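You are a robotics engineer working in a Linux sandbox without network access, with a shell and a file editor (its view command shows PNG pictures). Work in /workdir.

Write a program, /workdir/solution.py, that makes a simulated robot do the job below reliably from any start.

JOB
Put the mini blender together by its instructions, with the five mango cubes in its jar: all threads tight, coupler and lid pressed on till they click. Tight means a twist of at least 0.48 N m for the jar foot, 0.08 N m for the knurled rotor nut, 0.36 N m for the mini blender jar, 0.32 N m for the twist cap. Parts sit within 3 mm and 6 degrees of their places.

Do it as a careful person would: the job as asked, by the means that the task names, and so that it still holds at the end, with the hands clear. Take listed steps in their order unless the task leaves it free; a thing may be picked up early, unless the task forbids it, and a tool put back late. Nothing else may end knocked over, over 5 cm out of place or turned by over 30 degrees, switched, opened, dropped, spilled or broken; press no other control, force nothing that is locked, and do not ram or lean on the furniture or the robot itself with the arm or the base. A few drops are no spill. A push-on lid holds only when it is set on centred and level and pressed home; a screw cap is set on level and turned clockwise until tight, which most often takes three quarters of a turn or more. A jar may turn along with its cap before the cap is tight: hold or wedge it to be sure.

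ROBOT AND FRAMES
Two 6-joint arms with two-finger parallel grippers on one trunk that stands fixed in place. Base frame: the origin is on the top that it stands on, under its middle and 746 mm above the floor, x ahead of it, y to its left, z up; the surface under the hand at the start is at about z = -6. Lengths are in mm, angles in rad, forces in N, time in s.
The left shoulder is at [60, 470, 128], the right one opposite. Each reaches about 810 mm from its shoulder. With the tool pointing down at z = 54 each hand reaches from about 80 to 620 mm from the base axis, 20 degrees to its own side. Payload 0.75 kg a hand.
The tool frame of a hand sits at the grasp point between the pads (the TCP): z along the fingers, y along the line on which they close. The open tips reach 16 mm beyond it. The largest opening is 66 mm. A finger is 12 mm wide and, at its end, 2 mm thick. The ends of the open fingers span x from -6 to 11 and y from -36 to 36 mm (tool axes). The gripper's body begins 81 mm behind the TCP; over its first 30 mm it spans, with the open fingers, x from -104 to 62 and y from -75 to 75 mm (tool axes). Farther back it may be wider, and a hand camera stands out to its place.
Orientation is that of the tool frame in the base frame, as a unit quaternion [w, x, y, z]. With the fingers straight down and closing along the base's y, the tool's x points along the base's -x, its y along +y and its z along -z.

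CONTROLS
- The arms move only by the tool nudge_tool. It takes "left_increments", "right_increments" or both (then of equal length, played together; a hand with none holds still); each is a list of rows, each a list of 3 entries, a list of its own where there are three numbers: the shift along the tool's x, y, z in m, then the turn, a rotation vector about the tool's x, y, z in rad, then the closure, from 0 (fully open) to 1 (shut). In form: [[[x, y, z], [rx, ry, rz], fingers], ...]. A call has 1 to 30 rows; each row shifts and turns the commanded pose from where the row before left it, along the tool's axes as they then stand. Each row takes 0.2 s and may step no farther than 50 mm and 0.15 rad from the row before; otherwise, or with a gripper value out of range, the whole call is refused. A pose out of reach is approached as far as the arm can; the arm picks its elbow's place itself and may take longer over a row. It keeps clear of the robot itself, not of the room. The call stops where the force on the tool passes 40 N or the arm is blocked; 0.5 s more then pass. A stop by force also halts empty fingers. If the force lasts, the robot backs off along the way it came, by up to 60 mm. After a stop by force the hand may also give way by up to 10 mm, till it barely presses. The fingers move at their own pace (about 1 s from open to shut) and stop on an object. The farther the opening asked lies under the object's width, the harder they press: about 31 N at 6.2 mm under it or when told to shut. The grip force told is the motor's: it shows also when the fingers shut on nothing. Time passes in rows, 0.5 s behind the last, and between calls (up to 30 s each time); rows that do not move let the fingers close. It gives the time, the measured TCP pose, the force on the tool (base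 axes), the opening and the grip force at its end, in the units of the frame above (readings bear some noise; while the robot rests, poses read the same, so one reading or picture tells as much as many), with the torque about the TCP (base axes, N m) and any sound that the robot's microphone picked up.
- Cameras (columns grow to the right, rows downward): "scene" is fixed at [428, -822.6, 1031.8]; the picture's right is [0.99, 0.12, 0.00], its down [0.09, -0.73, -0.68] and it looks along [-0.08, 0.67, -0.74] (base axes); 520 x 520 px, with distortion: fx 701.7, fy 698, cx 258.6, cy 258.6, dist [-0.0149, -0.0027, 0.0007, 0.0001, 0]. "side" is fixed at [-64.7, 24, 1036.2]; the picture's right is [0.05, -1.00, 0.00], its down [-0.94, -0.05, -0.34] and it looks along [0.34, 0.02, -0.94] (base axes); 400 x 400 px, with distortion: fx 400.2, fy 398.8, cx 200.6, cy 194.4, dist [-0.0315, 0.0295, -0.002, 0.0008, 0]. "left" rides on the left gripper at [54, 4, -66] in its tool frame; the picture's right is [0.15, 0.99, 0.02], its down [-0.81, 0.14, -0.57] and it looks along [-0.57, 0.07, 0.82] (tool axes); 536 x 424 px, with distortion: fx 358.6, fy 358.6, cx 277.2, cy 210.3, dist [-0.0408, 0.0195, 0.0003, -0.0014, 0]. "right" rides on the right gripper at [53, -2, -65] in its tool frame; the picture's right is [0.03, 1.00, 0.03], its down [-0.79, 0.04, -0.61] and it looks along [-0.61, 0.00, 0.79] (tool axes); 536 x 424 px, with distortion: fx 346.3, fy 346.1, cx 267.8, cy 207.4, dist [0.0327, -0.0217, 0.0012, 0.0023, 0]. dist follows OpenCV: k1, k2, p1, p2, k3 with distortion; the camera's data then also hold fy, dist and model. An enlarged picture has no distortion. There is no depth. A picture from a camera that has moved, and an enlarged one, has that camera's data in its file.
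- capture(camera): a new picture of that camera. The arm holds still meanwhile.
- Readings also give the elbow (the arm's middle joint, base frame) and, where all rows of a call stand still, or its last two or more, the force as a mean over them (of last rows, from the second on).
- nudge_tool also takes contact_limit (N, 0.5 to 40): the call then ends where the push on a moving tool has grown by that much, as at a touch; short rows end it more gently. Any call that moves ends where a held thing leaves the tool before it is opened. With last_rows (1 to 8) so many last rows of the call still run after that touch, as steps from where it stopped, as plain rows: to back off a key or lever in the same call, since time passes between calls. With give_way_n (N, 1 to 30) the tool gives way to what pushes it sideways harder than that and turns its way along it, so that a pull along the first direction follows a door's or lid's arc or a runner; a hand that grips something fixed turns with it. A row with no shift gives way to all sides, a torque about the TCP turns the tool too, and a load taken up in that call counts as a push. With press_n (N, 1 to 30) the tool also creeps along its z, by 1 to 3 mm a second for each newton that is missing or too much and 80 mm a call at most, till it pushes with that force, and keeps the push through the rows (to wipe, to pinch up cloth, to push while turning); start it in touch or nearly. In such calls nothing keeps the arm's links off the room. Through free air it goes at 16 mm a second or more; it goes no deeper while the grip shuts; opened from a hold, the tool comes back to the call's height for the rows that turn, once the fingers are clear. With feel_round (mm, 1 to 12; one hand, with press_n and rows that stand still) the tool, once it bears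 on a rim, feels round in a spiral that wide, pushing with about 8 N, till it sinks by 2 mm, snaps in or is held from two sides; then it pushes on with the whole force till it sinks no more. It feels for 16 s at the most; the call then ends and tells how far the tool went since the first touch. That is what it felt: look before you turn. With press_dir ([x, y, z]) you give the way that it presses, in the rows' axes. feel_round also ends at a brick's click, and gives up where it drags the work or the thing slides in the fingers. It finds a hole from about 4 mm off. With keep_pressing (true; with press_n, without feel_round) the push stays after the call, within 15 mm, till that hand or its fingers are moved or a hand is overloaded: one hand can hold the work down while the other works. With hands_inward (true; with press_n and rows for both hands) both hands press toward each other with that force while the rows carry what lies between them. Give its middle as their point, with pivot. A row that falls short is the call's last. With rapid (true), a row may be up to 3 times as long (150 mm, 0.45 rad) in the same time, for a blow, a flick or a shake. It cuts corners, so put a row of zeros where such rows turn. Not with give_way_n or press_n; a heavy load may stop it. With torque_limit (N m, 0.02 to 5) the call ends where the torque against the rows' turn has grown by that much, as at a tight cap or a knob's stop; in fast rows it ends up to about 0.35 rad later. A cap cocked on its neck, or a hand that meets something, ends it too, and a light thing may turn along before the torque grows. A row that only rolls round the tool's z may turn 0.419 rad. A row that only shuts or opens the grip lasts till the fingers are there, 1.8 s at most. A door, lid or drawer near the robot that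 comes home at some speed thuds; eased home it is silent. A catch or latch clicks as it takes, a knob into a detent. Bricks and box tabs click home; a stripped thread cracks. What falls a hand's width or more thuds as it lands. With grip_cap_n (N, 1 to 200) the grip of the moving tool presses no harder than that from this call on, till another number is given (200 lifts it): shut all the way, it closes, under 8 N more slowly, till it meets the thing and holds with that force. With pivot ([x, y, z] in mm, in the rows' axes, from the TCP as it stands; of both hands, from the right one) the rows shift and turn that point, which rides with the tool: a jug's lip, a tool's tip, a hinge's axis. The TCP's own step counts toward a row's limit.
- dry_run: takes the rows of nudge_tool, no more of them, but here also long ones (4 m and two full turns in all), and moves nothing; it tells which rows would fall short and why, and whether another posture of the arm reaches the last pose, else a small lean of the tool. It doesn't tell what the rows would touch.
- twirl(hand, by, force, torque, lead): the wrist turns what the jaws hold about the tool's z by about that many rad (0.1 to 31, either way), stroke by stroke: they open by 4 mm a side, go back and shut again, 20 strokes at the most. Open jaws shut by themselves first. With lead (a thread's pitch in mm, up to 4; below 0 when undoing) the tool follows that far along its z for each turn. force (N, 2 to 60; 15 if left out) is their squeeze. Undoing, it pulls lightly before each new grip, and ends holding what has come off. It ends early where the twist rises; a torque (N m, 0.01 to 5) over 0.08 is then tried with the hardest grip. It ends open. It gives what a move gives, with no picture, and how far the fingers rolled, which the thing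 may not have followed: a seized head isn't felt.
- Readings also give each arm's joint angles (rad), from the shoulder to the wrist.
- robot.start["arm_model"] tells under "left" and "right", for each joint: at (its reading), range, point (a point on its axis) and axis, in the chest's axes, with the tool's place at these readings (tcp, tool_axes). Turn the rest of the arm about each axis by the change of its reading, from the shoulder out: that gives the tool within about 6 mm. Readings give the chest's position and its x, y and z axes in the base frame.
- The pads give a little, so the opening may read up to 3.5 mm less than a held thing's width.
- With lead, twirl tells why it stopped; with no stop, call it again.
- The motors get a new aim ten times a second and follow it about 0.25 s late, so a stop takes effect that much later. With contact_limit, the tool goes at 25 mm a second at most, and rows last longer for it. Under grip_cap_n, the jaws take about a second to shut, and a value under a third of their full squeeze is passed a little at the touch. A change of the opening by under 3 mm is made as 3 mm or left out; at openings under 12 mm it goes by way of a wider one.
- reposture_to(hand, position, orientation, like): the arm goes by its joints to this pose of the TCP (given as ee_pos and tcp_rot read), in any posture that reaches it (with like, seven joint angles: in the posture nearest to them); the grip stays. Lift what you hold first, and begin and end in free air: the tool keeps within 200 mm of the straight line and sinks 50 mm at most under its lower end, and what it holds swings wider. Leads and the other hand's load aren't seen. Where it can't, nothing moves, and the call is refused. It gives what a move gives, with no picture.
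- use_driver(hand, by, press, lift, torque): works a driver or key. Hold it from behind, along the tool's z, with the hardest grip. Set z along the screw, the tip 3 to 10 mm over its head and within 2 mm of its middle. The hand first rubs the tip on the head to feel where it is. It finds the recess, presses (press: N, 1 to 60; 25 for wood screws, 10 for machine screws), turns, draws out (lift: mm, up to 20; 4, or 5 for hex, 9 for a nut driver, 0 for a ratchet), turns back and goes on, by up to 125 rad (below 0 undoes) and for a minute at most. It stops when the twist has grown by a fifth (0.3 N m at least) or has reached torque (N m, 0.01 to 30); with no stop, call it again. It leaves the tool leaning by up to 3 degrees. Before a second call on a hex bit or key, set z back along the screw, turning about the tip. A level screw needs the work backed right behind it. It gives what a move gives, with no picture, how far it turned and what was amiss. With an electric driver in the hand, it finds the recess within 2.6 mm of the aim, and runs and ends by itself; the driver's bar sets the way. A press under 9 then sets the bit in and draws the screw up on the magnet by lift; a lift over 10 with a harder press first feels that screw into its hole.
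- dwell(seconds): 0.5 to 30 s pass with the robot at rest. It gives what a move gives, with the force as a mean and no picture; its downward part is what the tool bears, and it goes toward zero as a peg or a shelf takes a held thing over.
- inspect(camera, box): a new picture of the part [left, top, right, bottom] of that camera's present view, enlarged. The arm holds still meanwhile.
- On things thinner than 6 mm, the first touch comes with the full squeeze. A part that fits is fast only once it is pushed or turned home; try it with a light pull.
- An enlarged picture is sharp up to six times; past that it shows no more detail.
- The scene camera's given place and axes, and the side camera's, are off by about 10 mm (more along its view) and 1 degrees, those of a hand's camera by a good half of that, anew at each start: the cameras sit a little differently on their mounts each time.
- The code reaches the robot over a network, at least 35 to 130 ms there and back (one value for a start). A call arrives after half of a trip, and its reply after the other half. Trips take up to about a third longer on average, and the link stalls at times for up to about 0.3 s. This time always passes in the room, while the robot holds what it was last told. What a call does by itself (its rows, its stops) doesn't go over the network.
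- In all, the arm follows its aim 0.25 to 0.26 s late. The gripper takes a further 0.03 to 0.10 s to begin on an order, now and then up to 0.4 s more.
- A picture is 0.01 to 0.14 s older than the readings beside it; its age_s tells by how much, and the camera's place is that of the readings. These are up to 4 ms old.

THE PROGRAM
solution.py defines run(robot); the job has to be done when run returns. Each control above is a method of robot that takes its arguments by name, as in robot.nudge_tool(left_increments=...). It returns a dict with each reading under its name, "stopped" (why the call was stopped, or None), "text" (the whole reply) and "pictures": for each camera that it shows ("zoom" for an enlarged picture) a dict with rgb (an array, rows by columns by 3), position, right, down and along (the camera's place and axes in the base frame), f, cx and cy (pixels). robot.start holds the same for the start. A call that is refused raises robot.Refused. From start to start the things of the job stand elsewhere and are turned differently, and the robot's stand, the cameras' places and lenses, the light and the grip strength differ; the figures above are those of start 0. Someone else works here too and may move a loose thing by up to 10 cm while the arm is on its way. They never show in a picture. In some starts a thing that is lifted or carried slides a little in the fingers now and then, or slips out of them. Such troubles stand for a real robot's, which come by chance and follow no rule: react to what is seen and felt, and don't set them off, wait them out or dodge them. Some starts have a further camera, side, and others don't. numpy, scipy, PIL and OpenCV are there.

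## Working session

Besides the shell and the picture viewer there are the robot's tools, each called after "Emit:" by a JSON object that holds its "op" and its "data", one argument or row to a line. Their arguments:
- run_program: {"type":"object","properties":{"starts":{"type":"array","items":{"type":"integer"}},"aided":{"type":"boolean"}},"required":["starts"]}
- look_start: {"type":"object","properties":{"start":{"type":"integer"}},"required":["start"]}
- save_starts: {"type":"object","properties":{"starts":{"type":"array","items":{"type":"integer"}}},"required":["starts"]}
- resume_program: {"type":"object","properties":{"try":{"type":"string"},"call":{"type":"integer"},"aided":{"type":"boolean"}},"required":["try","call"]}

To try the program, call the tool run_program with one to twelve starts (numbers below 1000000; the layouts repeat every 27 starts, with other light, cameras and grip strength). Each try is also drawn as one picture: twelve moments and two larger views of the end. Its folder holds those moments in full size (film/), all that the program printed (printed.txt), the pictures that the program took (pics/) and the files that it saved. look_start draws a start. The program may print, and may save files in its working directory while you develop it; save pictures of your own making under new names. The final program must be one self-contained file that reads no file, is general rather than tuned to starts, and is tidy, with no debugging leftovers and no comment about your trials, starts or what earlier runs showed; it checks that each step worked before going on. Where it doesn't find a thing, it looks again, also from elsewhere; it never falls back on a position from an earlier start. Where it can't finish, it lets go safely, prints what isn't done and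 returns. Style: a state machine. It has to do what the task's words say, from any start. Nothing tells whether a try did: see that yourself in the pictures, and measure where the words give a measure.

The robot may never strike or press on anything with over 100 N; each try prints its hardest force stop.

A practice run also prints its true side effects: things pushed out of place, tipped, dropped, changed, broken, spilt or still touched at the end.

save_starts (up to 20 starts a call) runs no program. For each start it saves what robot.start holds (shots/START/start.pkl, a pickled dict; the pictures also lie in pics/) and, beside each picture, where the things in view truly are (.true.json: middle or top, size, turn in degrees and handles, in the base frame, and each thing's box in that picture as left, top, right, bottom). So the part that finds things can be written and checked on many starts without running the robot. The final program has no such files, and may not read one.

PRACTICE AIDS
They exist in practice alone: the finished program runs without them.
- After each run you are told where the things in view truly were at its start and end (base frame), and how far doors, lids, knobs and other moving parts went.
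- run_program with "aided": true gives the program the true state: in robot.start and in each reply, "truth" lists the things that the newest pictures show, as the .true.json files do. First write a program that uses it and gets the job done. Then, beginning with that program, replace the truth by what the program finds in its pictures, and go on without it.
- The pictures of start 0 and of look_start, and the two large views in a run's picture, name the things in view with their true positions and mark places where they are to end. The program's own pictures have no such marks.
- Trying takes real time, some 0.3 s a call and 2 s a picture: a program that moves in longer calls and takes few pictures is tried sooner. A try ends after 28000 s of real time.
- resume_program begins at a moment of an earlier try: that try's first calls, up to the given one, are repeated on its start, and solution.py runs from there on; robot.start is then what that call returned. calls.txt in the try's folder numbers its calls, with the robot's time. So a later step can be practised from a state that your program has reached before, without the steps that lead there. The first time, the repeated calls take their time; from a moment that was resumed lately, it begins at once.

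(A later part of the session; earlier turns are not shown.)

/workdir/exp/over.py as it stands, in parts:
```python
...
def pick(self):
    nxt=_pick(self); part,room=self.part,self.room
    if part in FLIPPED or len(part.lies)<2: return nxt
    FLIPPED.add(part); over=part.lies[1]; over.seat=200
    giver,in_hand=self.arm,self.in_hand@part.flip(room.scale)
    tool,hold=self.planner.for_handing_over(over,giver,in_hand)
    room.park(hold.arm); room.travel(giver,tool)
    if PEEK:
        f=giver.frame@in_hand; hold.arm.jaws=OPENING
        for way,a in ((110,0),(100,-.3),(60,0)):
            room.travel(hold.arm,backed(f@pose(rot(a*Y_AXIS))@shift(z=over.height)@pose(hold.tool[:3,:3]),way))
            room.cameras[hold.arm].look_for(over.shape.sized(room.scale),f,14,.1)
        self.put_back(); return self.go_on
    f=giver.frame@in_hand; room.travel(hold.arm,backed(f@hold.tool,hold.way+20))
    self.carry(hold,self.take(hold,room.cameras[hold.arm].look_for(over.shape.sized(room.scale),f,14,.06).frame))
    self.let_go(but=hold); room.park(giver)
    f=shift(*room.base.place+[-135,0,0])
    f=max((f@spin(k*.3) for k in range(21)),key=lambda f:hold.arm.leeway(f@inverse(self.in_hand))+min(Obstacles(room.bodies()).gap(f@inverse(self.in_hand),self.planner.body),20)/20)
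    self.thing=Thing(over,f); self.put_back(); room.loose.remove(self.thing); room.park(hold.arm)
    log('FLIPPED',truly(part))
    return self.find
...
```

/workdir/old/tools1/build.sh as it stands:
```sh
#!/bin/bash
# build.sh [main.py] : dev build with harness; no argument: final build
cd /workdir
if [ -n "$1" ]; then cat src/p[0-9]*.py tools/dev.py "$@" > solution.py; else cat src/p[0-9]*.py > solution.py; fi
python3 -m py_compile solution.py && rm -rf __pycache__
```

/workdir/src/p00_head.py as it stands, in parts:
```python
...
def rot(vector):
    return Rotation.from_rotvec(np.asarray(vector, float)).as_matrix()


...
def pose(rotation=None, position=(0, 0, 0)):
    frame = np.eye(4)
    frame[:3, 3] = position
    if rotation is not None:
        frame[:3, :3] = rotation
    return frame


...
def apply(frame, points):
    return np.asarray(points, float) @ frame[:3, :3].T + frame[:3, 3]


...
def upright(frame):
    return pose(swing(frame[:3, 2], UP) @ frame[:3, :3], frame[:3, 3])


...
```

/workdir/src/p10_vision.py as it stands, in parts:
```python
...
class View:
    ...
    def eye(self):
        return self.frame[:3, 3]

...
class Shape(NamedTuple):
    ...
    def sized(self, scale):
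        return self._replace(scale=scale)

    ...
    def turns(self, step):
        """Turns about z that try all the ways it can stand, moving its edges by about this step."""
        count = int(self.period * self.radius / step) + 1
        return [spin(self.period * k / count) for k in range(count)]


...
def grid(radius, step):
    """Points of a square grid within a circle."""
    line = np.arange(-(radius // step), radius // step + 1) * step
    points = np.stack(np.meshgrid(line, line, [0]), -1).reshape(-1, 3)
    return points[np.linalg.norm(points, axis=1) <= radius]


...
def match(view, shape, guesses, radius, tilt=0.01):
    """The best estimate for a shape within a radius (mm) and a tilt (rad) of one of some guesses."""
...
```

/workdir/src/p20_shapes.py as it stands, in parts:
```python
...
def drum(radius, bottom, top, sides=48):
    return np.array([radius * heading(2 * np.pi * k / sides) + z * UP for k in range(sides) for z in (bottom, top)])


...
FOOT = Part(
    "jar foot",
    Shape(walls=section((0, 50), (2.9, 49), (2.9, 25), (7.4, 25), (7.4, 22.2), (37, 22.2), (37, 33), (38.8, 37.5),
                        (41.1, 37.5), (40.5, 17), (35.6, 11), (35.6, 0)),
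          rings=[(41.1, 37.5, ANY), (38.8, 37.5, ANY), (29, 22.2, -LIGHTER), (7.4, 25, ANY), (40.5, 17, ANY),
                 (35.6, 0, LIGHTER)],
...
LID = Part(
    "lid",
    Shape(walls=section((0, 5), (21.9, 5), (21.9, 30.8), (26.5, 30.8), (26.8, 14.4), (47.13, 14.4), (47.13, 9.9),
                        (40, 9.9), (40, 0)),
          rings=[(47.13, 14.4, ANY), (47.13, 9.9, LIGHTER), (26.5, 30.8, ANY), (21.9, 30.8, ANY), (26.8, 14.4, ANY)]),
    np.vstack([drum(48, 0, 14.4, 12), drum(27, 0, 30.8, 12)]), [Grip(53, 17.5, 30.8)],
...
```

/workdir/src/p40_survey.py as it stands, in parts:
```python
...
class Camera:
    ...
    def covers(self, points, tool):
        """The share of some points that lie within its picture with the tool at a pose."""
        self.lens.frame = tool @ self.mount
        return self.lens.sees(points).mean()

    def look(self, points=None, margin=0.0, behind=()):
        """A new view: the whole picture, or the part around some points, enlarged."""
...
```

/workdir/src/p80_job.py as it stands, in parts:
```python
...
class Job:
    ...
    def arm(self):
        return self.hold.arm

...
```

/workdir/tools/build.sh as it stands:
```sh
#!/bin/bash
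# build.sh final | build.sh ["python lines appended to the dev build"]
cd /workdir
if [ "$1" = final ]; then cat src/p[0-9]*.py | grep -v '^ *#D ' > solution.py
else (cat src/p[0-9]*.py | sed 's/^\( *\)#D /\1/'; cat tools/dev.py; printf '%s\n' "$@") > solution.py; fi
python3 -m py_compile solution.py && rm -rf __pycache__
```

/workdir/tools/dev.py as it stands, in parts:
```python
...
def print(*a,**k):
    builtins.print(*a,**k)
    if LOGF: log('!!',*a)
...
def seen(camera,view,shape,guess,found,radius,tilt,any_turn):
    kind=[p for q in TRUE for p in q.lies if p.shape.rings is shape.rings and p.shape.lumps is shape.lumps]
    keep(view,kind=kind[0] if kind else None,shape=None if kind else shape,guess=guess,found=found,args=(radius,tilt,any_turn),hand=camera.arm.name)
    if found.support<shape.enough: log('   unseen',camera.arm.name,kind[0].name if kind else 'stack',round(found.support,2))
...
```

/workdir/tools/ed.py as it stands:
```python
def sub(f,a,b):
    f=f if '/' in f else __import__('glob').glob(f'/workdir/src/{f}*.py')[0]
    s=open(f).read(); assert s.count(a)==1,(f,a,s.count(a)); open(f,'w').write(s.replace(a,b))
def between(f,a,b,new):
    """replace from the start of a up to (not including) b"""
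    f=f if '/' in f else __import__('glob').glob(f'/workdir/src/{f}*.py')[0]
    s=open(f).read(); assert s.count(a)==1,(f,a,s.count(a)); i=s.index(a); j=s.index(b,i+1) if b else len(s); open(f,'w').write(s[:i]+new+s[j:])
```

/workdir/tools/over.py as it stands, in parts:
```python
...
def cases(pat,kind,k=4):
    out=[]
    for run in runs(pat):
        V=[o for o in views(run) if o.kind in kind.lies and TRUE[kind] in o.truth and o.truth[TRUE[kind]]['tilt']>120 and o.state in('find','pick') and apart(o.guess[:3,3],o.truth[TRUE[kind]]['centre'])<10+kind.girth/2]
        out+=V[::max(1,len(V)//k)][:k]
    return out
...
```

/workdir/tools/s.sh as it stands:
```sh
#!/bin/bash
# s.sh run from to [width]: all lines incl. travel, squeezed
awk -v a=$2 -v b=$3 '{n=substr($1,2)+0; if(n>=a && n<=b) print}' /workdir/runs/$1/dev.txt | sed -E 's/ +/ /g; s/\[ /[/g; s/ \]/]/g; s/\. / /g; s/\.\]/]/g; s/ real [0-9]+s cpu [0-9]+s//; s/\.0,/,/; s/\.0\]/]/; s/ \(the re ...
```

```bash
cd /workdir && for r in 062_start12 062_start5; do n=$(grep 'cap, pick: there is no clear way' runs/$r/dev.txt | head -1 | sed -E 's/\[([0-9]+)\].*/\1/'); tools/s.sh $r $((n-8)) $((n)) 150; done; cat > /tmp/t6.py <<'E'
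__name__='x'
exec(open('/workdir/tools/over.py').read())
for kind,pat in ((LID,'062*'),(FOOT,'060*')):
    C=[(o,o.view) for o in cases(pat,kind,8) if o.args[0]==8]
    for rad in (8,12):
        t0=time.process_time(); R=[]
        for o,v in C:
            sh=kind.lies[1].shape.sized(o.scale)
            R.append(max(match(v,sh,[upright(o.guess)@pose(rot(w))@t  for t in sh.turns(max(3,rad/4))],rad,.3).support for w in grid(.3,.25)))
        builtins.print(kind.name,rad,np.round(R,2),round((time.process_time()-t0)/len(C),1))
E
python3 /tmp/t6.py
```

```text
[1041] gripped 39.2 41.0 [-0.4 0.4 -1.4] [-0.7 1 -2.2]
[1044] travel right [309.8 -400 298] level 0 spare 7 gap 37 24
[1046] travel left [143.85 -18.49 45.53] level 400 spare -19 gap -16 25
[1046] !! twist cap, pick: there is no clear way
[1046] == twist cap:recover sim 2313s
[1873] gripped 39.2 40.7 [2.1 -0.5 -0.6] [0.7 -0.1 -1.1]
[1876] travel right [310 -400.1 298] level 0 spare 18 gap 48 30
[1878] travel left [204.63 67.64 46.84] level 400 spare -32 gap -18 20
[1878] !! twist cap, pick: there is no clear way
[1878] == twist cap:recover sim 3396s
lid 8 [0.82 0.49 0.52 0.52 0.81 0.53 0.9  0.9  0.8  0.77 0.92 0.84 0.84 0.84 0.6  0.81 0.45 0.45 0.83 0.85 0.82 0.87 0.83 0.82] 2.6
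lid 12 [0.55 0.49 0.54 0.54 0.81 0.53 0.9  0.9  0.52 0.77 0.92 0.84 0.84 0.84 0.85 0.81 0.44 0.44 0.83 0.86 0.82 0.87 0.58 0.43] 2.8
jar foot 8 [0.86 0.86 0.85 0.84 0.86 0.74 0.75 0.76 0.82 0.93 0.64] 2.3
jar foot 12 [0.86 0.86 0.86 0.86 0.87 0.74 0.76 0.76 0.82 0.93 0.93] 2.2
```

```bash
cd /workdir && python3 - <<'E'
exec(open('/workdir/tools/ed.py').read())
between('p40','''        points, guesses = apply(guess, shape.points), [guess]''','''            #D seen(''','''        points, turns = apply(guess, shape.points), [np.eye(4)]
        if self.covers(points, self.arm.frame) > 0.25:
            if any_turn:
                points = apply(guess, drum(shape.radius, 0, shape.points[:, 2].max()))
                turns = shape.turns(max(3, radius / 4))
            view = self.look(points, radius + 3, behind)
            found = max((match(view, shape, [guess @ pose(rot(slant)) @ turn for turn in turns], radius, tilt)
                         for slant in grid(tilt, 0.25)), key=lambda estimate: estimate.support)
''')
E
sed -i 's/f=shift(\*room.base.place+\[-135,0,0\])/f=shift(*room.base.place+[-135-50*(part is CAP),0,0])/' exp/over.py
tools/build.sh "$(cat exp/over.py)" "SKIP=[RING,ROTOR,NUT]+[CUBE]*5" "FLIPPED.add(FOOT)" "MOST_TROUBLES=4"
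```

```text
(no output)
```

Emit:
{"op": "run_program", "data": {
  "starts": [0,29,31,32],
  "aided": true
}}

```text
start 0: the program ran to its end; ended at 428 s after 203 calls; force stops 1, the hardest at 46 N; side effects: mb coupler is still touched; picture: runs/063_start0/film.png
truly, at the start (base frame, mm): mini blender base middle [422.0, 70.0, 44.0], turned 29.0 degrees; four-winged rotor middle [278.0, 427.0, 6.0], turned -37.0 degrees; sealing ring middle [397.0, 428.0, 24.0], turned 96.0 degrees; mango cube middle [245.0, -271.0, 17.0], turned 174.0 degrees; mango cube middle [261.0, -228.0, 17.0], turned -22.0 degrees; mango cube middle [324.0, -269.0, 17.0], turned -99.0 degrees; mango cube middle [320.0, -225.0, 17.0], turned 128.0 degrees; mango cube middle [175.0, -216.0, 5.0], turned -157.0 degrees; drive coupler middle [233.0, 281.0, 6.0], turned 69.0 degrees; jar foot middle [385.0, 316.0, 24.0], turned 12.0 degrees; knurled rotor nut middle [267.0, 364.0, 6.0], turned -156.0 degrees; mini blender jar middle [442.0, -147.0, 65.0], turned -53.0 degrees; mini blender lid middle [290.0, -126.0, 14.0], turned -42.0 degrees; twist cap middle [440.0, -245.0, 12.0], turned -26.0 degrees; small fruit board middle [310.0, -244.0, 2.0], turned 91.0 degrees; blender jar tray middle [358.0, -182.0, 1.0], turned -89.0 degrees
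truly, at the end (base frame, mm): mini blender base middle [422.0, 70.0, 44.0], turned 29.0 degrees; four-winged rotor middle [278.0, 427.0, 6.0], turned -37.0 degrees; sealing ring middle [397.0, 428.0, 24.0], turned 96.0 degrees; mango cube middle [284.0, -370.0, 17.0], turned -168.0 degrees; mango cube middle [286.0, -325.0, 17.0], turned -4.0 degrees; mango cube middle [359.0, -344.0, 17.0], turned -81.0 degrees; mango cube middle [342.0, -304.0, 17.0], turned 146.0 degrees; mango cube middle [175.0, -216.0, 5.0], turned -157.0 degrees; drive coupler middle [203.0, -163.0, 3.0], turned -9.0 degrees; jar foot middle [385.0, 316.0, 24.0], turned 12.0 degrees; knurled rotor nut middle [267.0, 364.0, 6.0], turned -156.0 degrees; mini blender jar middle [433.0, -193.0, 65.0], turned -34.0 degrees; mini blender lid middle [282.0, -221.0, 14.0], turned -23.0 degrees; twist cap middle [464.0, -287.0, 12.0], turned -6.0 degrees; blender jar tray middle [366.0, -257.0, 1.0], turned -69.0 degrees; small fruit board middle [338.0, -326.0, 2.0], turned 109.0 degrees
coupler, place: the arm does not reach its seat this way
coupler, lower: it does not go in
coupler, lower: it does not go in
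The hands could not be taken away: stopped in row 16 (right hand): the force on the tool passed its limit at 46 N (the readings are from after the stop); the commanded pose is now the measured one
Not done: coupler, jar foot, jar, lid, twist cap

start 29: the program ran to its end; ended at 416 s after 179 calls; force stops 0; side effects: none; picture: runs/063_start29/film.png
truly, at the start (base frame, mm): mini blender base middle [383.0, 36.0, 46.0], turned -122.0 degrees; four-winged rotor middle [336.0, 348.0, 10.0], turned 140.0 degrees; sealing ring middle [473.0, 309.0, 28.0], turned 89.0 degrees; mango cube middle [204.0, -379.0, 21.0], turned 5.0 degrees; mango cube middle [327.0, 252.0, 13.0], turned 51.0 degrees; mango cube middle [244.0, -374.0, 21.0], turned -95.0 degrees; mango cube middle [251.0, -333.0, 21.0], turned 21.0 degrees; mango cube middle [308.0, -319.0, 21.0], turned 49.0 degrees; drive coupler middle [302.0, 216.0, 10.0], turned -88.0 degrees; jar foot middle [444.0, 194.0, 27.0], turned -132.0 degrees; knurled rotor nut middle [211.0, -341.0, 18.0], turned -56.0 degrees; mini blender jar middle [357.0, -191.0, 66.0], turned -40.0 degrees; mini blender lid middle [212.0, -224.0, 18.0], turned -12.0 degrees; twist cap middle [406.0, -323.0, 16.0], turned -115.0 degrees; mini blender leaflet middle [613.0, -44.0, 133.0], turned -99.0 degrees; blender parts tray middle [396.0, 261.0, 12.0], turned -95.0 degrees
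truly, at the end (base frame, mm): mini blender base middle [383.0, 36.0, 46.0], turned -122.0 degrees; four-winged rotor middle [336.0, 348.0, 10.0], turned 140.0 degrees; sealing ring middle [473.0, 309.0, 28.0], turned 89.0 degrees; mango cube middle [204.0, -379.0, 21.0], turned 5.0 degrees; mango cube middle [327.0, 252.0, 13.0], turned 51.0 degrees; mango cube middle [244.0, -374.0, 21.0], turned -95.0 degrees; mango cube middle [251.0, -333.0, 21.0], turned 21.0 degrees; mango cube middle [308.0, -319.0, 21.0], turned 49.0 degrees; drive coupler middle [250.0, 35.0, 7.0], turned 68.0 degrees; jar foot middle [444.0, 194.0, 27.0], turned -132.0 degrees; knurled rotor nut middle [211.0, -341.0, 18.0], turned -56.0 degrees; mini blender jar middle [357.0, -191.0, 66.0], turned -40.0 degrees; mini blender lid middle [212.0, -224.0, 18.0], turned -12.0 degrees; twist cap middle [406.0, -323.0, 16.0], turned -115.0 degrees; small fruit board middle [260.0, -344.0, 7.0], turned 105.0 degrees; blender jar tray middle [290.0, -271.0, 6.0], turned -75.0 degrees
coupler, place: the arm does not reach its seat this way
coupler, place: the arm does not reach its seat this way
Not done: coupler, jar foot, jar, lid, twist cap

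start 31: the program ran to its end; ended at 1534 s after 840 calls; force stops 0; side effects: none; picture: runs/063_start31/film.png
truly, at the start (base frame, mm): mini blender base middle [367.0, 54.0, 45.0], turned 142.0 degrees; four-winged rotor middle [276.0, 364.0, 9.0], turned 63.0 degrees; sealing ring middle [425.0, 350.0, 27.0], turned 87.0 degrees; mango cube middle [178.0, -322.0, 20.0], turned 114.0 degrees; mango cube middle [190.0, -271.0, 20.0], turned -19.0 degrees; mango cube middle [291.0, 307.0, 12.0], turned 146.0 degrees; mango cube middle [256.0, -261.0, 20.0], turned -109.0 degrees; mango cube middle [111.0, -240.0, 8.0], turned -8.0 degrees; drive coupler middle [260.0, 248.0, 9.0], turned 179.0 degrees; jar foot middle [414.0, 219.0, 26.0], turned 54.0 degrees; knurled rotor nut middle [256.0, -327.0, 18.0], turned 129.0 degrees; mini blender jar middle [381.0, -181.0, 66.0], turned -38.0 degrees; mini blender lid middle [244.0, -162.0, 17.0], turned -122.0 degrees; twist cap middle [367.0, -327.0, 15.0], turned -75.0 degrees; blender jar tray middle [300.0, -233.0, 5.0], turned -93.0 degrees; small fruit board middle [248.0, -296.0, 6.0], turned 87.0 degrees
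truly, at the end (base frame, mm): mini blender base middle [359.0, 52.0, 45.0], turned 134.0 degrees; four-winged rotor middle [276.0, 364.0, 9.0], turned 63.0 degrees; sealing ring middle [425.0, 350.0, 27.0], turned 87.0 degrees; mango cube middle [178.0, -322.0, 20.0], turned 114.0 degrees; mango cube middle [190.0, -271.0, 20.0], turned -19.0 degrees; mango cube middle [291.0, 307.0, 12.0], turned 146.0 degrees; mango cube middle [256.0, -261.0, 20.0], turned -109.0 degrees; mango cube middle [111.0, -240.0, 8.0], turned -8.0 degrees; drive coupler middle [359.0, 52.0, 89.0], turned 148.0 degrees; jar foot middle [359.0, 52.0, 106.0], turned -161.0 degrees; knurled rotor nut middle [256.0, -327.0, 18.0], turned 129.0 degrees; mini blender jar middle [349.0, 67.0, 173.0], turned 123.0 degrees; mini blender lid middle [359.0, 52.0, 243.0], turned 124.0 degrees; twist cap middle [359.0, 52.0, 262.0], turned -167.0 degrees; small fruit board middle [248.0, -296.0, 6.0], turned 87.0 degrees; blender parts tray middle [345.0, 300.0, 11.0], turned -97.0 degrees
coupler, place: the arm does not reach its seat this way
lid, lower: it does not go in
lid, lower: it does not go in
The blender is together.

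start 32: the program ran to its end; ended at 1889 s after 814 calls; force stops 0; side effects: none; picture: runs/063_start32/film.png
truly, at the start (base frame, mm): mini blender base middle [353.0, 67.0, 43.0], turned -34.0 degrees; four-winged rotor middle [258.0, 418.0, 6.0], turned -77.0 degrees; sealing ring middle [405.0, 414.0, 25.0], turned -80.0 degrees; mango cube middle [292.0, 325.0, 9.0], turned 36.0 degrees; mango cube middle [409.0, -270.0, 16.0], turned 19.0 degrees; mango cube middle [367.0, -223.0, 16.0], turned 30.0 degrees; mango cube middle [362.0, -277.0, 16.0], turned 114.0 degrees; mango cube middle [220.0, -314.0, 5.0], turned 29.0 degrees; drive coupler middle [233.0, 288.0, 6.0], turned 5.0 degrees; jar foot middle [428.0, 300.0, 24.0], turned 7.0 degrees; knurled rotor nut middle [427.0, -237.0, 14.0], turned 168.0 degrees; mini blender jar middle [463.0, -123.0, 65.0], turned -178.0 degrees; mini blender lid middle [331.0, -143.0, 14.0], turned 45.0 degrees; twist cap middle [502.0, -247.0, 12.0], turned 164.0 degrees; blender jar tray middle [398.0, -189.0, 1.0], turned -80.0 degrees; blender parts tray middle [331.0, 348.0, 8.0], turned -84.0 degrees
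truly, at the end (base frame, mm): mini blender base middle [345.0, 65.0, 43.0], turned -42.0 degrees; four-winged rotor middle [258.0, 418.0, 6.0], turned -77.0 degrees; sealing ring middle [405.0, 414.0, 25.0], turned -80.0 degrees; mango cube middle [292.0, 325.0, 9.0], turned 36.0 degrees; mango cube middle [409.0, -269.0, 16.0], turned 19.0 degrees; mango cube middle [367.0, -223.0, 16.0], turned 30.0 degrees; mango cube middle [362.0, -277.0, 16.0], turned 114.0 degrees; mango cube middle [220.0, -314.0, 5.0], turned 29.0 degrees; drive coupler middle [345.0, 65.0, 89.0], turned 147.0 degrees; jar foot middle [345.0, 65.0, 107.0], turned 115.0 degrees; knurled rotor nut middle [427.0, -237.0, 14.0], turned 168.0 degrees; mini blender jar middle [329.0, 55.0, 177.0], turned -148.0 degrees; mini blender lid middle [345.0, 65.0, 249.0], turned -149.0 degrees; twist cap middle [345.0, 65.0, 269.0], turned 13.0 degrees; ripe mango bottle middle [327.0, -587.0, 66.0], turned 1.0 degrees; blender parts tray middle [331.0, 348.0, 8.0], turned -84.0 degrees
jar, place: the arm does not reach its seat this way
twist cap, pick: it is not where it was
The blender is together.
```

```bash
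cd /workdir; ls; wc -l src/*; cat tools/build.sh; cat tools/s.sh; cat tools/sum.sh; cat tools/ed.py
```

```text
exp
old
pics
runs
shots
solution.py
src
start0
tools
    63 src/dev0.py
   112 src/p00_head.py
   364 src/p10_vision.py
   275 src/p20_shapes.py
   235 src/p30_arm.py
   146 src/p40_survey.py
   131 src/p50_room.py
   154 src/p60_finder.py
   182 src/p70_plans.py
   494 src/p80_job.py
  2156 total
#!/bin/bash
# build.sh final | build.sh ["python lines appended to the dev build"]
cd /workdir
if [ "$1" = final ]; then cat src/p[0-9]*.py | grep -v '^ *#D ' > solution.py
else (cat src/p[0-9]*.py | sed 's/^\( *\)#D /\1/'; cat tools/dev.py; printf '%s\n' "$@") > solution.py; fi
python3 -m py_compile solution.py && rm -rf __pycache__
#!/bin/bash
# s.sh run from to [width]: all lines incl. travel, squeezed
awk -v a=$2 -v b=$3 '{n=substr($1,2)+0; if(n>=a && n<=b) print}' /workdir/runs/$1/dev.txt | sed -E 's/ +/ /g; s/\[ /[/g; s/ \]/]/g; s/\. / /g; s/\.\]/]/g; s/ real [0-9]+s cpu [0-9]+s//; s/\.0,/,/; s/\.0\]/]/; s/ \(the readings are.*//; s/(tight|loose) \[.*((\([^()]*\), ){5}\([^()]*\)\])/\1 ... \2/' | grep -v '>> nudge_tool stopped' | cut -c1-${4:-220}
#!/bin/bash
# sum.sh runprefix : troubles and end of each try
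for d in /workdir/runs/$1*; do echo "-- $(basename $d): $(grep '==' $d/dev.txt | tail -1)"; grep -e '!!' -e Error $d/dev.txt | sed -E 's/; the commanded pose is now the measured one//; s/!! //' | cut -c1-150; done
def sub(f,a,b):
    f=f if '/' in f else __import__('glob').glob(f'/workdir/src/{f}*.py')[0]
    s=open(f).read(); assert s.count(a)==1,(f,a,s.count(a)); open(f,'w').write(s.replace(a,b))
def between(f,a,b,new):
    """replace from the start of a up to (not including) b"""
    f=f if '/' in f else __import__('glob').glob(f'/workdir/src/{f}*.py')[0]
    s=open(f).read(); assert s.count(a)==1,(f,a,s.count(a)); i=s.index(a); j=s.index(b,i+1) if b else len(s); open(f,'w').write(s[:i]+new+s[j:])
```

```bash
cd /workdir; cat src/p80_job.py 2>/dev/null | head -420
```

```text
# ---------------------------------------------------------------- the job

MOST_TROUBLES = 10                          # for one part
LAST_TURN = 0.55                            # the end of a thread, which is turned slowly


class Job:
    """A state machine: each state is a method that returns the next one."""

    def __init__(self, robot):
        self.link = Link(robot)
        self.room = Room(self.link)
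        self.finder, self.planner = Finder(self.room), Planner(self.room)
        self.to_do = list(STEPS)
        self.engaged = []                   # the holds whose fingers are at a part
        self.hold = None                    # the newest hold on the part in work
        self.in_hand = None                 # that part's pose in the tool frame
        self.on_seat = None                 # the turn with which it is set on its seat
        self.centre = None                  # the point about which it is screwed
        self.lost_cubes = 0
        self.begin_part()

    def begin_part(self):
        self.thing = None                   # the part in work, where it was last let go or seen
        self.carried = False
        self.room.set_in = None
        self.planner.tried.clear()
        self.turned = 0.0
        self.troubles = 0

    @property
    def part(self):
        return self.to_do[0]

    @property
    def arm(self):
        return self.hold.arm

    @property
    def delivery(self):
        return self.fill if self.part is CUBE else self.place if self.hold.part is self.part else self.hand_over

    @property
    def fastening(self):
        return {"press": self.press, "screw": self.screw}.get(self.part.fastening, self.check)

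    def work(self, state):
        while state:
            #D enter(self, state)
            try:
                state = state()
            except Trouble as trouble:
                print(f"{self.part.name}, {state.__name__}: {trouble}")
                self.troubles += 1
                state = state if state in (self.calibrate, self.take_stock) else self.recover
            if state and self.troubles >= MOST_TROUBLES:
                state = self.finish

    # ------------------------------------------------------------ handling

    def take(self, hold, frame):
        """Shut a hand on a part that stands still; returns the part's pose in the tool frame."""
        arm, part = hold.arm, hold.part
        arm.jaws = hold.loose
        self.room.travel(arm, backed(frame @ hold.tool, hold.way))
        seen = self.room.cameras[arm].look_for(part.shape.sized(self.room.scale), frame, 7)
        if not seen.support:
            raise Trouble("it is not where it was")
        frame = at_rest(Estimate(frame, [1.5, 1.5, 1, LEVEL, LEVEL, 0.1]).refined(seen).frame)
        #D log('take', part.name, off(part, frame), round(seen.support, 2))
        tool = frame @ hold.tool
        arm.settle(backed(tool, hold.way - 8), 1.5, 3, 0.03)
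        self.engaged.append(hold)
        for way in (6, 0):
            arm.move(backed(tool, way), 5)
            if arm.miss(backed(tool, way))[:3] @ tool[:3, 2] > 8:
                raise Trouble("the fingers met something")
            if way:
                arm.settle(backed(tool, way), 0.8, 1.2)
        #D before = arm.miss(tool)[:3]
        arm.grip(OPENING if hold.grip.inside else 0, hold.grip.force)
        #D log('  gripped', arm.opening, round(hold.opening, 1), before.round(1), arm.miss(tool)[:3].round(1))
        if not hold.is_shut_on_part():
            raise Trouble("the fingers missed it")
        centred = np.eye(3)[:2] if hold.grip.inside else tool[None, :3, 1]
        return inverse(arm.frame) @ shift(*-centred.T @ centred @ arm.miss(tool)[:3]) @ frame

    def carry(self, hold, in_hand):
        self.hold, self.in_hand, self.carried = hold, in_hand, True
        self.arm.load = apply(in_hand, hold.part.body.skin * self.room.scale)

    def let_go(self, but=None):
        """Open the hands that are at a part, but for one that carries it on, and draw them back."""
        holds = [hold for hold in self.engaged if hold is not but]
        self.engaged, self.carried = [but] if but else [], bool(but)
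        for hold in holds:
            hold.arm.relax()
        for hold in holds:
            hold.arm.load = hold.arm.load[:0]
            hold.arm.grip(hold.loose)
        for hold in holds[::-1]:
            hold.arm.anchor()
            hold.arm.move(backed(hold.arm.frame, hold.way), 6)

    def watch(self, arm):
        """Bring an arm's camera to look at the seat from beside the other hand's work."""
        seat, tip = self.room.seat(self.part), self.part.grips[0].tip
        busy = [(WORKSPACE, shift(*place + tip * UP)) for place in (seat[:3, 3], self.thing.place)]
        distance, lean = [(320, 0.5), (280, 0.8), (350, 0.3)][self.troubles % 3]
        return self.room.face(arm, seat[:3, 3] + 10 * UP, distance, lean, avoid=busy)

    def find_seat(self, arm):
        """Make sure with one arm's camera of where the blender stands."""
        room = self.room
        for _ in range(3):
            found = self.watch(arm).look_for(room.stack_shape(self.part), room.seat(self.part), 20)
            if found.support:
                room.base.frame = shift(*found.place[:2], room.base.place[2])
                #D log('seat', off(BASE, room.base.frame), round(found.support, 2))
                return
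            self.finder.find_base(arm)
        raise Trouble("its seat is not to be seen")

    def held(self, slip=1.0):
        """Where the held part should be by now, give or take some slip."""
        tool = self.arm.frame
        frame, lever = tool @ self.in_hand, np.eye(6)
        lever[:3, 3:] = np.cross(np.eye(3), frame[:3, 3] - apply(tool, TIP)).T
        doubt = np.diag([2 * slip, 0.5, 2 * slip, 0.02, 0.05 * slip, 0.03]) ** 2
        return Estimate(frame, lever @ rotated(doubt, tool[:3, :3]) @ lever.T)

    def measure(self, expected, radius=6):
        """Where the part and its seat are, by both cameras."""
        room, height = self.room, self.part.seat * self.room.scale
        shape, stack = self.part.shape.sized(room.scale), room.stack_shape(self.part)
        seat = Estimate(shift(*room.base.place[:2], room.table + height), [4, 4, 1, 0.006, 0.006, 0.1])

        def seen_by(camera):
            part = camera.look_for(shape, expected.frame, radius, 0.08, behind=[(stack, seat.frame)])
            under = camera.look_for(stack, seat.frame, radius + 4, behind=[(shape, expected.frame)])
            return part, under if seat.agrees(under) else unseen(seat.frame)

        own, other = seen_by(room.cameras[self.arm]), seen_by(room.cameras[room.other[self.arm]])
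        part, seat = fused([expected.refined(own[0]), seat.refined(own[1])], other)
        part.support = (own[0].support + other[0].support) / 2
        room.base.frame = shift(*seat.place - height * UP)
        #D measured(self, expected, own, other, part, seat)
        return part, seat

    def has_slid(self):
        """Search for a part that may have slid and swung in the fingers, and note its new pose."""
        room, part, expected = self.room, self.part, self.held(slip=5)
        shape, tip = part.shape.sized(room.scale), self.arm.frame @ shift(*TIP)
        swings = sorted(np.arange(-0.6, 0.6, 5 / (part.height + part.girth + 20)), key=abs)
        guesses = [tip @ pose(rot(angle * Y_AXIS)) @ inverse(tip) @ expected.frame for angle in swings]
        points = np.vstack([apply(guess, shape.points) for guess in guesses])
        views = [camera.look(points, 15, [(room.stack_shape(part), room.seat(part))])
                 for camera in room.cameras.values()]
        options = [expected.frame] + [expected.refined(match(view, shape, guesses, 14, 0.05)).frame for view in views]
        fits = [[match(view, shape, [option], 4, 0.02) for view in views] for option in options]
        supports = np.array([[found.support for found in pair] for pair in fits])
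        best = supports.sum(1).argmax()
        #D log('  slid?', supports.round(2).tolist(), [twist_of(inverse(tip) @ o @ inverse(options[0]) @ tip).round(2) for o in options[1:]])
        if (supports[best] - supports[0]).sum() < 0.1 or supports[best].max() < shape.enough:
            return False
        for found in fits[best]:
            expected = expected.refined(found) if found.support > shape.enough else expected
        self.in_hand = inverse(self.arm.frame) @ expected.frame
        return True

    def measure_held(self):
        """Bring the held part's pose in the hand up to date; returns its offset from its seat."""
        if not self.hold.is_shut_on_part():
            raise Trouble("it is no longer in the fingers")
        found, seat = self.measure(self.held())
        if found.support < self.part.sure and self.has_slid():
            found, seat = self.measure(self.held())
        if not seat.support or not found.support:
            raise Trouble("it is not seen over its seat")
        self.in_hand = inverse(self.arm.frame) @ found.frame
        return found.place - seat.place

    def above(self, height):
        """The tool's pose with the held part at a height over its seat."""
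        return raised(self.room.seat(self.part) @ self.on_seat @ inverse(self.in_hand), height * self.room.scale)

    def release(self):
        """Let the part go where it is set in; returns where it and its seat are seen then."""
        if self.hold in self.engaged:
            self.thing.frame = upright(self.held().frame)
            self.room.base.frame = shift(*self.thing.place[:2], self.room.base.place[2])
            if self.part.fastening in ("lay", "drop"):
                self.thing.frame[2, 3] = self.room.seat(self.part)[2, 3]
        self.let_go()
        found, seat = self.measure(Estimate(self.thing.frame, [4, 4, 4, 0.05, 0.05, 1]), 8)
        if not found.support:
            raise Trouble("it is not seen on its seat")
        self.thing.frame = upright(found.frame)
        return found, seat

    def turn(self, tools, **options):
        """Turn the held part through these poses of the tool, pressing it down; returns why it stopped."""
        arm, before = self.arm, self.arm.frame
        stopped = arm.send(arm.route(tools), press=self.part.push, at=self.centre, **options)
        self.turned += (0.3 - rotvec(arm.frame[:3, :3] @ before[:3, :3].T)[2]) % (2 * np.pi) - 0.3
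        if stopped and "torque" not in stopped:
            raise Trouble(stopped)
        return stopped

    # ------------------------------------------------------------ states

    def calibrate(self):
        room = self.room
        self.finder.find_mounts()
        self.finder.find_base(room.arms[0])
        for arm in room.arms:
            self.finder.survey_base(arm)
            room.park(arm)
        room.table = room.base.place[2]
        room.fixtures.append((LEAFLET, room.base.frame))
        return self.take_stock

    def take_stock(self):
        room = self.room
        self.finder.take_stock(self.to_do, LEVEL)
        if not any(thing.part is JAR for thing in room.loose):
            raise Trouble("the jar is not to be found")
        room.floor = TRAYS, shift(z=room.table)
        for thing in [thing for thing in room.loose if thing.part in (FOOT, LID)]:
            for roll in (-1.2, 1.2):
                self.finder.calibrate_on(room.nearer_arm(thing.place), thing, (210, 0.05, roll), 18)
        room.base.frame = shift(*room.survey[room.base])
        room.table = room.base.place[2]
        return self.find

    def find(self):
        room, last_seen = self.room, [self.thing.place[:2]] if self.thing else []
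        for _ in range(4):
            self.finder.take_stock([self.part], ASLANT, last_seen)
            things = [thing for thing in room.loose if thing.part.kind is self.part]
            if not things:
                break
            thing = max(things, key=lambda other: other.score)
            tilt = ASLANT if tilt_of(thing.frame) > LEVEL else LEVEL
            last_seen = [thing.place[:2]] if thing.score > 0 else last_seen
            if self.finder.locate(room.nearer_arm(thing.place), thing, tilt):
                self.thing = thing
                return self.pick
        if self.part is CUBE and self.lost_cubes >= self.to_do.count(CUBE):
            print("A cube that slipped is not on the table; it is taken to have fallen into the jar.")
            return self.go_on
        raise Trouble("it is not to be found")

    def pick(self):
        room = self.room
        self.hold = self.planner.for_picking(self.thing)
        self.find_seat(room.other[self.arm])
        self.carry(self.hold, self.take(self.hold, self.thing.frame))
        room.loose.remove(self.thing)
        self.arm.move(raised(self.arm.frame, 30), 8)
        return self.delivery

    def hand_over(self):
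        """Hold a part that lay upside down out to the other hand, which takes it by its top."""
        room, giver, in_hand = self.room, self.arm, self.in_hand @ self.part.flip(self.room.scale)
        tool, hold = self.planner.for_handing_over(self.part, giver, in_hand)
        room.park(hold.arm)
        room.travel(giver, tool)
        frame = giver.frame @ in_hand
        room.travel(hold.arm, backed(frame @ hold.tool, hold.way + 20))
        seen = room.cameras[hold.arm].look_for(self.part.shape.sized(room.scale), frame, 14, 0.06, any_turn=True)
        hold = hold.about(twist_of(inverse(seen.frame) @ frame)[5])
        self.carry(hold, self.take(hold, seen.frame))
        self.thing = Thing(self.part, upright(self.thing.frame))
        self.let_go(but=hold)
        room.park(giver)
        self.find_seat(giver)
        return self.place

    def place(self):
        """Line the held part up over its seat, with the fingertips clear of that too."""
        arm, part = self.arm, self.part
        self.hold.tool = inverse(self.in_hand)
        self.on_seat = self.planner.for_placing(self.hold)
        if self.on_seat is None:
            return self.put_back
        self.room.travel(arm, self.above(part.entry + 20 + part.height / 8))
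        self.measure_held()
        for _ in range(4):
            lowest = apply(inverse(self.in_hand), finger_corners(0, 1))[:, 2].min(initial=0)
            tool = self.above(part.entry + 4 - lowest)
            if arm.leeway(tool) < -0.06:
                raise Trouble("the arm does not reach its seat this way")
            arm.move(tool, 5)
            arm.settle(tool, 0.6 * part.play)
            aside = np.hypot(*self.measure_held()[:2])
            if aside < part.play and tilt_of(self.held().frame) < 0.06:
                break
        if aside > 2 * part.play:
            raise Trouble("it does not line up")
        return self.check if part.fastening == "drop" else self.lower

    def lower(self):
        """Lower the held part till it bears on its seat."""
        room, arm, part = self.room, self.arm, self.part
        self.link.heard = ""
        for height in np.arange(part.rests - 5, part.entry - 1, 5)[::-1]:
            arm.move(self.above(height), 2)
            reached = -arm.miss(self.above(0))[2] / room.scale
            #D log('  lower', round(height, 1), 'reached', round(reached, 1), arm.miss(self.above(0))[:2].round(1), truly(part).split(' yaw')[0])
            if height + 7 < reached < part.entry + 3:
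                break
        offset = self.measure_held()
        if np.hypot(*offset[:2]) > 2 * part.play or offset[2] > (part.rests + part.entry) / 2 + 0.5:
            raise Trouble("it does not go in")
        self.carried, room.set_in, self.thing.frame = False, self.thing, upright(self.held().frame)
        return self.fastening if self.hold.turns else self.regrip

    def press(self):
        arm, joints = self.arm, self.arm.joints
        for force in (12, 20, 26, 32):
            if "snap" in self.link.heard or arm.send([joints], 3, 0, force, self.held().place):
                break
            #D log('  press', force, self.link.heard, arm.reading('wrist_force'), (self.held().frame - self.room.seat(self.part))[:3, 3])
        if "snap" not in self.link.heard:
            raise Trouble("it does not click")
        return self.check

    def screw(self):
        """One brisk stroke, which ends where the twist rises or is about to."""
        arm, part = self.arm, self.part
        self.centre = apply(arm.frame @ self.in_hand, self.hold.grip.tip * UP)
        arm.go([arm.joints], eager=0, press=part.push, at=self.centre)
        if part.held_under and len(self.engaged) == 1:
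            steadying = self.planner.for_steadying(self.hold, self.planner.stroke(arm, self.centre, part.turn)[::2])
            if not steadying:
                raise Trouble(f"the other hand does not get at the {part.held_under.name}")
            self.take(steadying, self.room.seat(part.held_under))
        free = part.turn - LAST_TURN
        stroke = self.planner.stroke(arm, self.centre, max(free - self.turned, LAST_TURN) + NOTCH,
                                     NOTCH if part is NUT else NOTCH / 2)
        stopped = self.turn(stroke, torque_limit=max(part.twist / 4, 0.06))
        #D log('  stroke', len(stroke), stopped, 'turned', round(np.degrees(self.turned)), 'M', arm.reading('torque'), arm.opening, (self.held().frame - self.room.seat(part))[:3, 3].round(1), truly(part))
        if self.turned > 1.3 * part.turn + 4:
            self.turned = 0.0
            raise Trouble("it does not get tight")
        return self.tighten if stopped or self.turned > free - NOTCH else self.regrip

    def tighten(self):
        """Turn on in small steps till the twist is surely high enough, or stays high."""
        arm, enough, twists, borne = self.arm, self.part.twist, [], 0.0
        friction = 0.05 + 0.25 * abs(np.sin(self.hold.lean))       # what the joints may add to the reading
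        arm.go([arm.joints], eager=0, press=self.part.push, at=self.centre)
        for tool in self.planner.stroke(arm, self.centre, 1.4, NOTCH / 4):
            self.turn([tool], rest=0, twist=borne)
            twists.append(arm.reading("torque")[2])
            borne = (borne + np.clip(twists[-1], 0, enough)) / 2
            #D TW.append((round(twists[-1], 2).item(), round(np.degrees(self.turned))))
            if twists[-1] > enough + max(friction, enough / 2) or np.sum(np.greater(twists, enough)) > 11:
                #D log('  tight', TW, arm.opening, truly(self.part)); TW.clear()
                return self.check
            if len(twists) > 5 and max(twists[-6:]) < enough / 2:
                #D log('  loose', TW, arm.opening, truly(self.part)); TW.clear()
                return self.screw
        #D log('  not tight', TW, arm.opening, truly(self.part)); TW.clear()
        return self.regrip

    def regrip(self):
        self.release()
        watcher = self.room.other[self.arm]
        self.hold = self.planner.for_turning(self.part, self.thing.frame, max(self.part.turn - self.turned, 0.7))
        self.in_hand = inverse(self.hold.tool)
        if self.arm is watcher:
            self.watch(self.room.other[watcher])
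        self.in_hand = self.take(self.hold, self.thing.frame)
        return self.fastening

    def check(self):
        found, seat = self.release()
        aside = apart(found.place, seat.place) if seat.support else 0
        amiss = max(aside / 3, abs(found.place[2] - seat.place[2]) / 2.7, tilt_of(found.frame) / 0.1)
        if amiss > (2 if self.part.fastening == "press" else 1):       # a click tells more than a picture
            raise Trouble("it does not sit right")
        self.room.built.append(self.part)
        return self.go_on

    def fill(self):
        """Lower a cube into the jar and let it go there."""
        room, arm = self.room, self.arm
        opening = self.hold.opening + 6
        mouth = self.planner.for_filling(arm, opening)
        room.travel(arm, backed(room.seat(JAR) @ mouth.tool, mouth.way + 15))
        if not self.measure(self.held())[1].support:
            raise Trouble("the jar is not where it was")
        tool = room.seat(JAR) @ mouth.tool
        arm.settle(backed(tool, mouth.way), 1.5, 3, 0.03)
        arm.move(tool, 6)
        if not self.hold.is_shut_on_part():
            raise Trouble("it is no longer in the fingers")
        self.hold.loose, self.hold.way = opening, mouth.way
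        self.let_go()
        return self.go_on

    def go_on(self):
        self.to_do.pop(0)
        self.begin_part()
        return self.find if self.to_do else self.finish

    def recover(self):
        """Get back to a state from which the part in work can be tried again."""
        if self.carried:
            self.let_go(but=self.hold)
        for arm in self.room.arms:
            at_part = any(hold.arm is arm for hold in self.engaged)
            if self.carried if at_part else arm.ran_into_something:
                arm.relax()
                arm.move(raised(arm.frame, 35), 6)
        if self.carried:
            if self.hold.is_shut_on_part():
                self.find_seat(self.room.other[self.arm])
```

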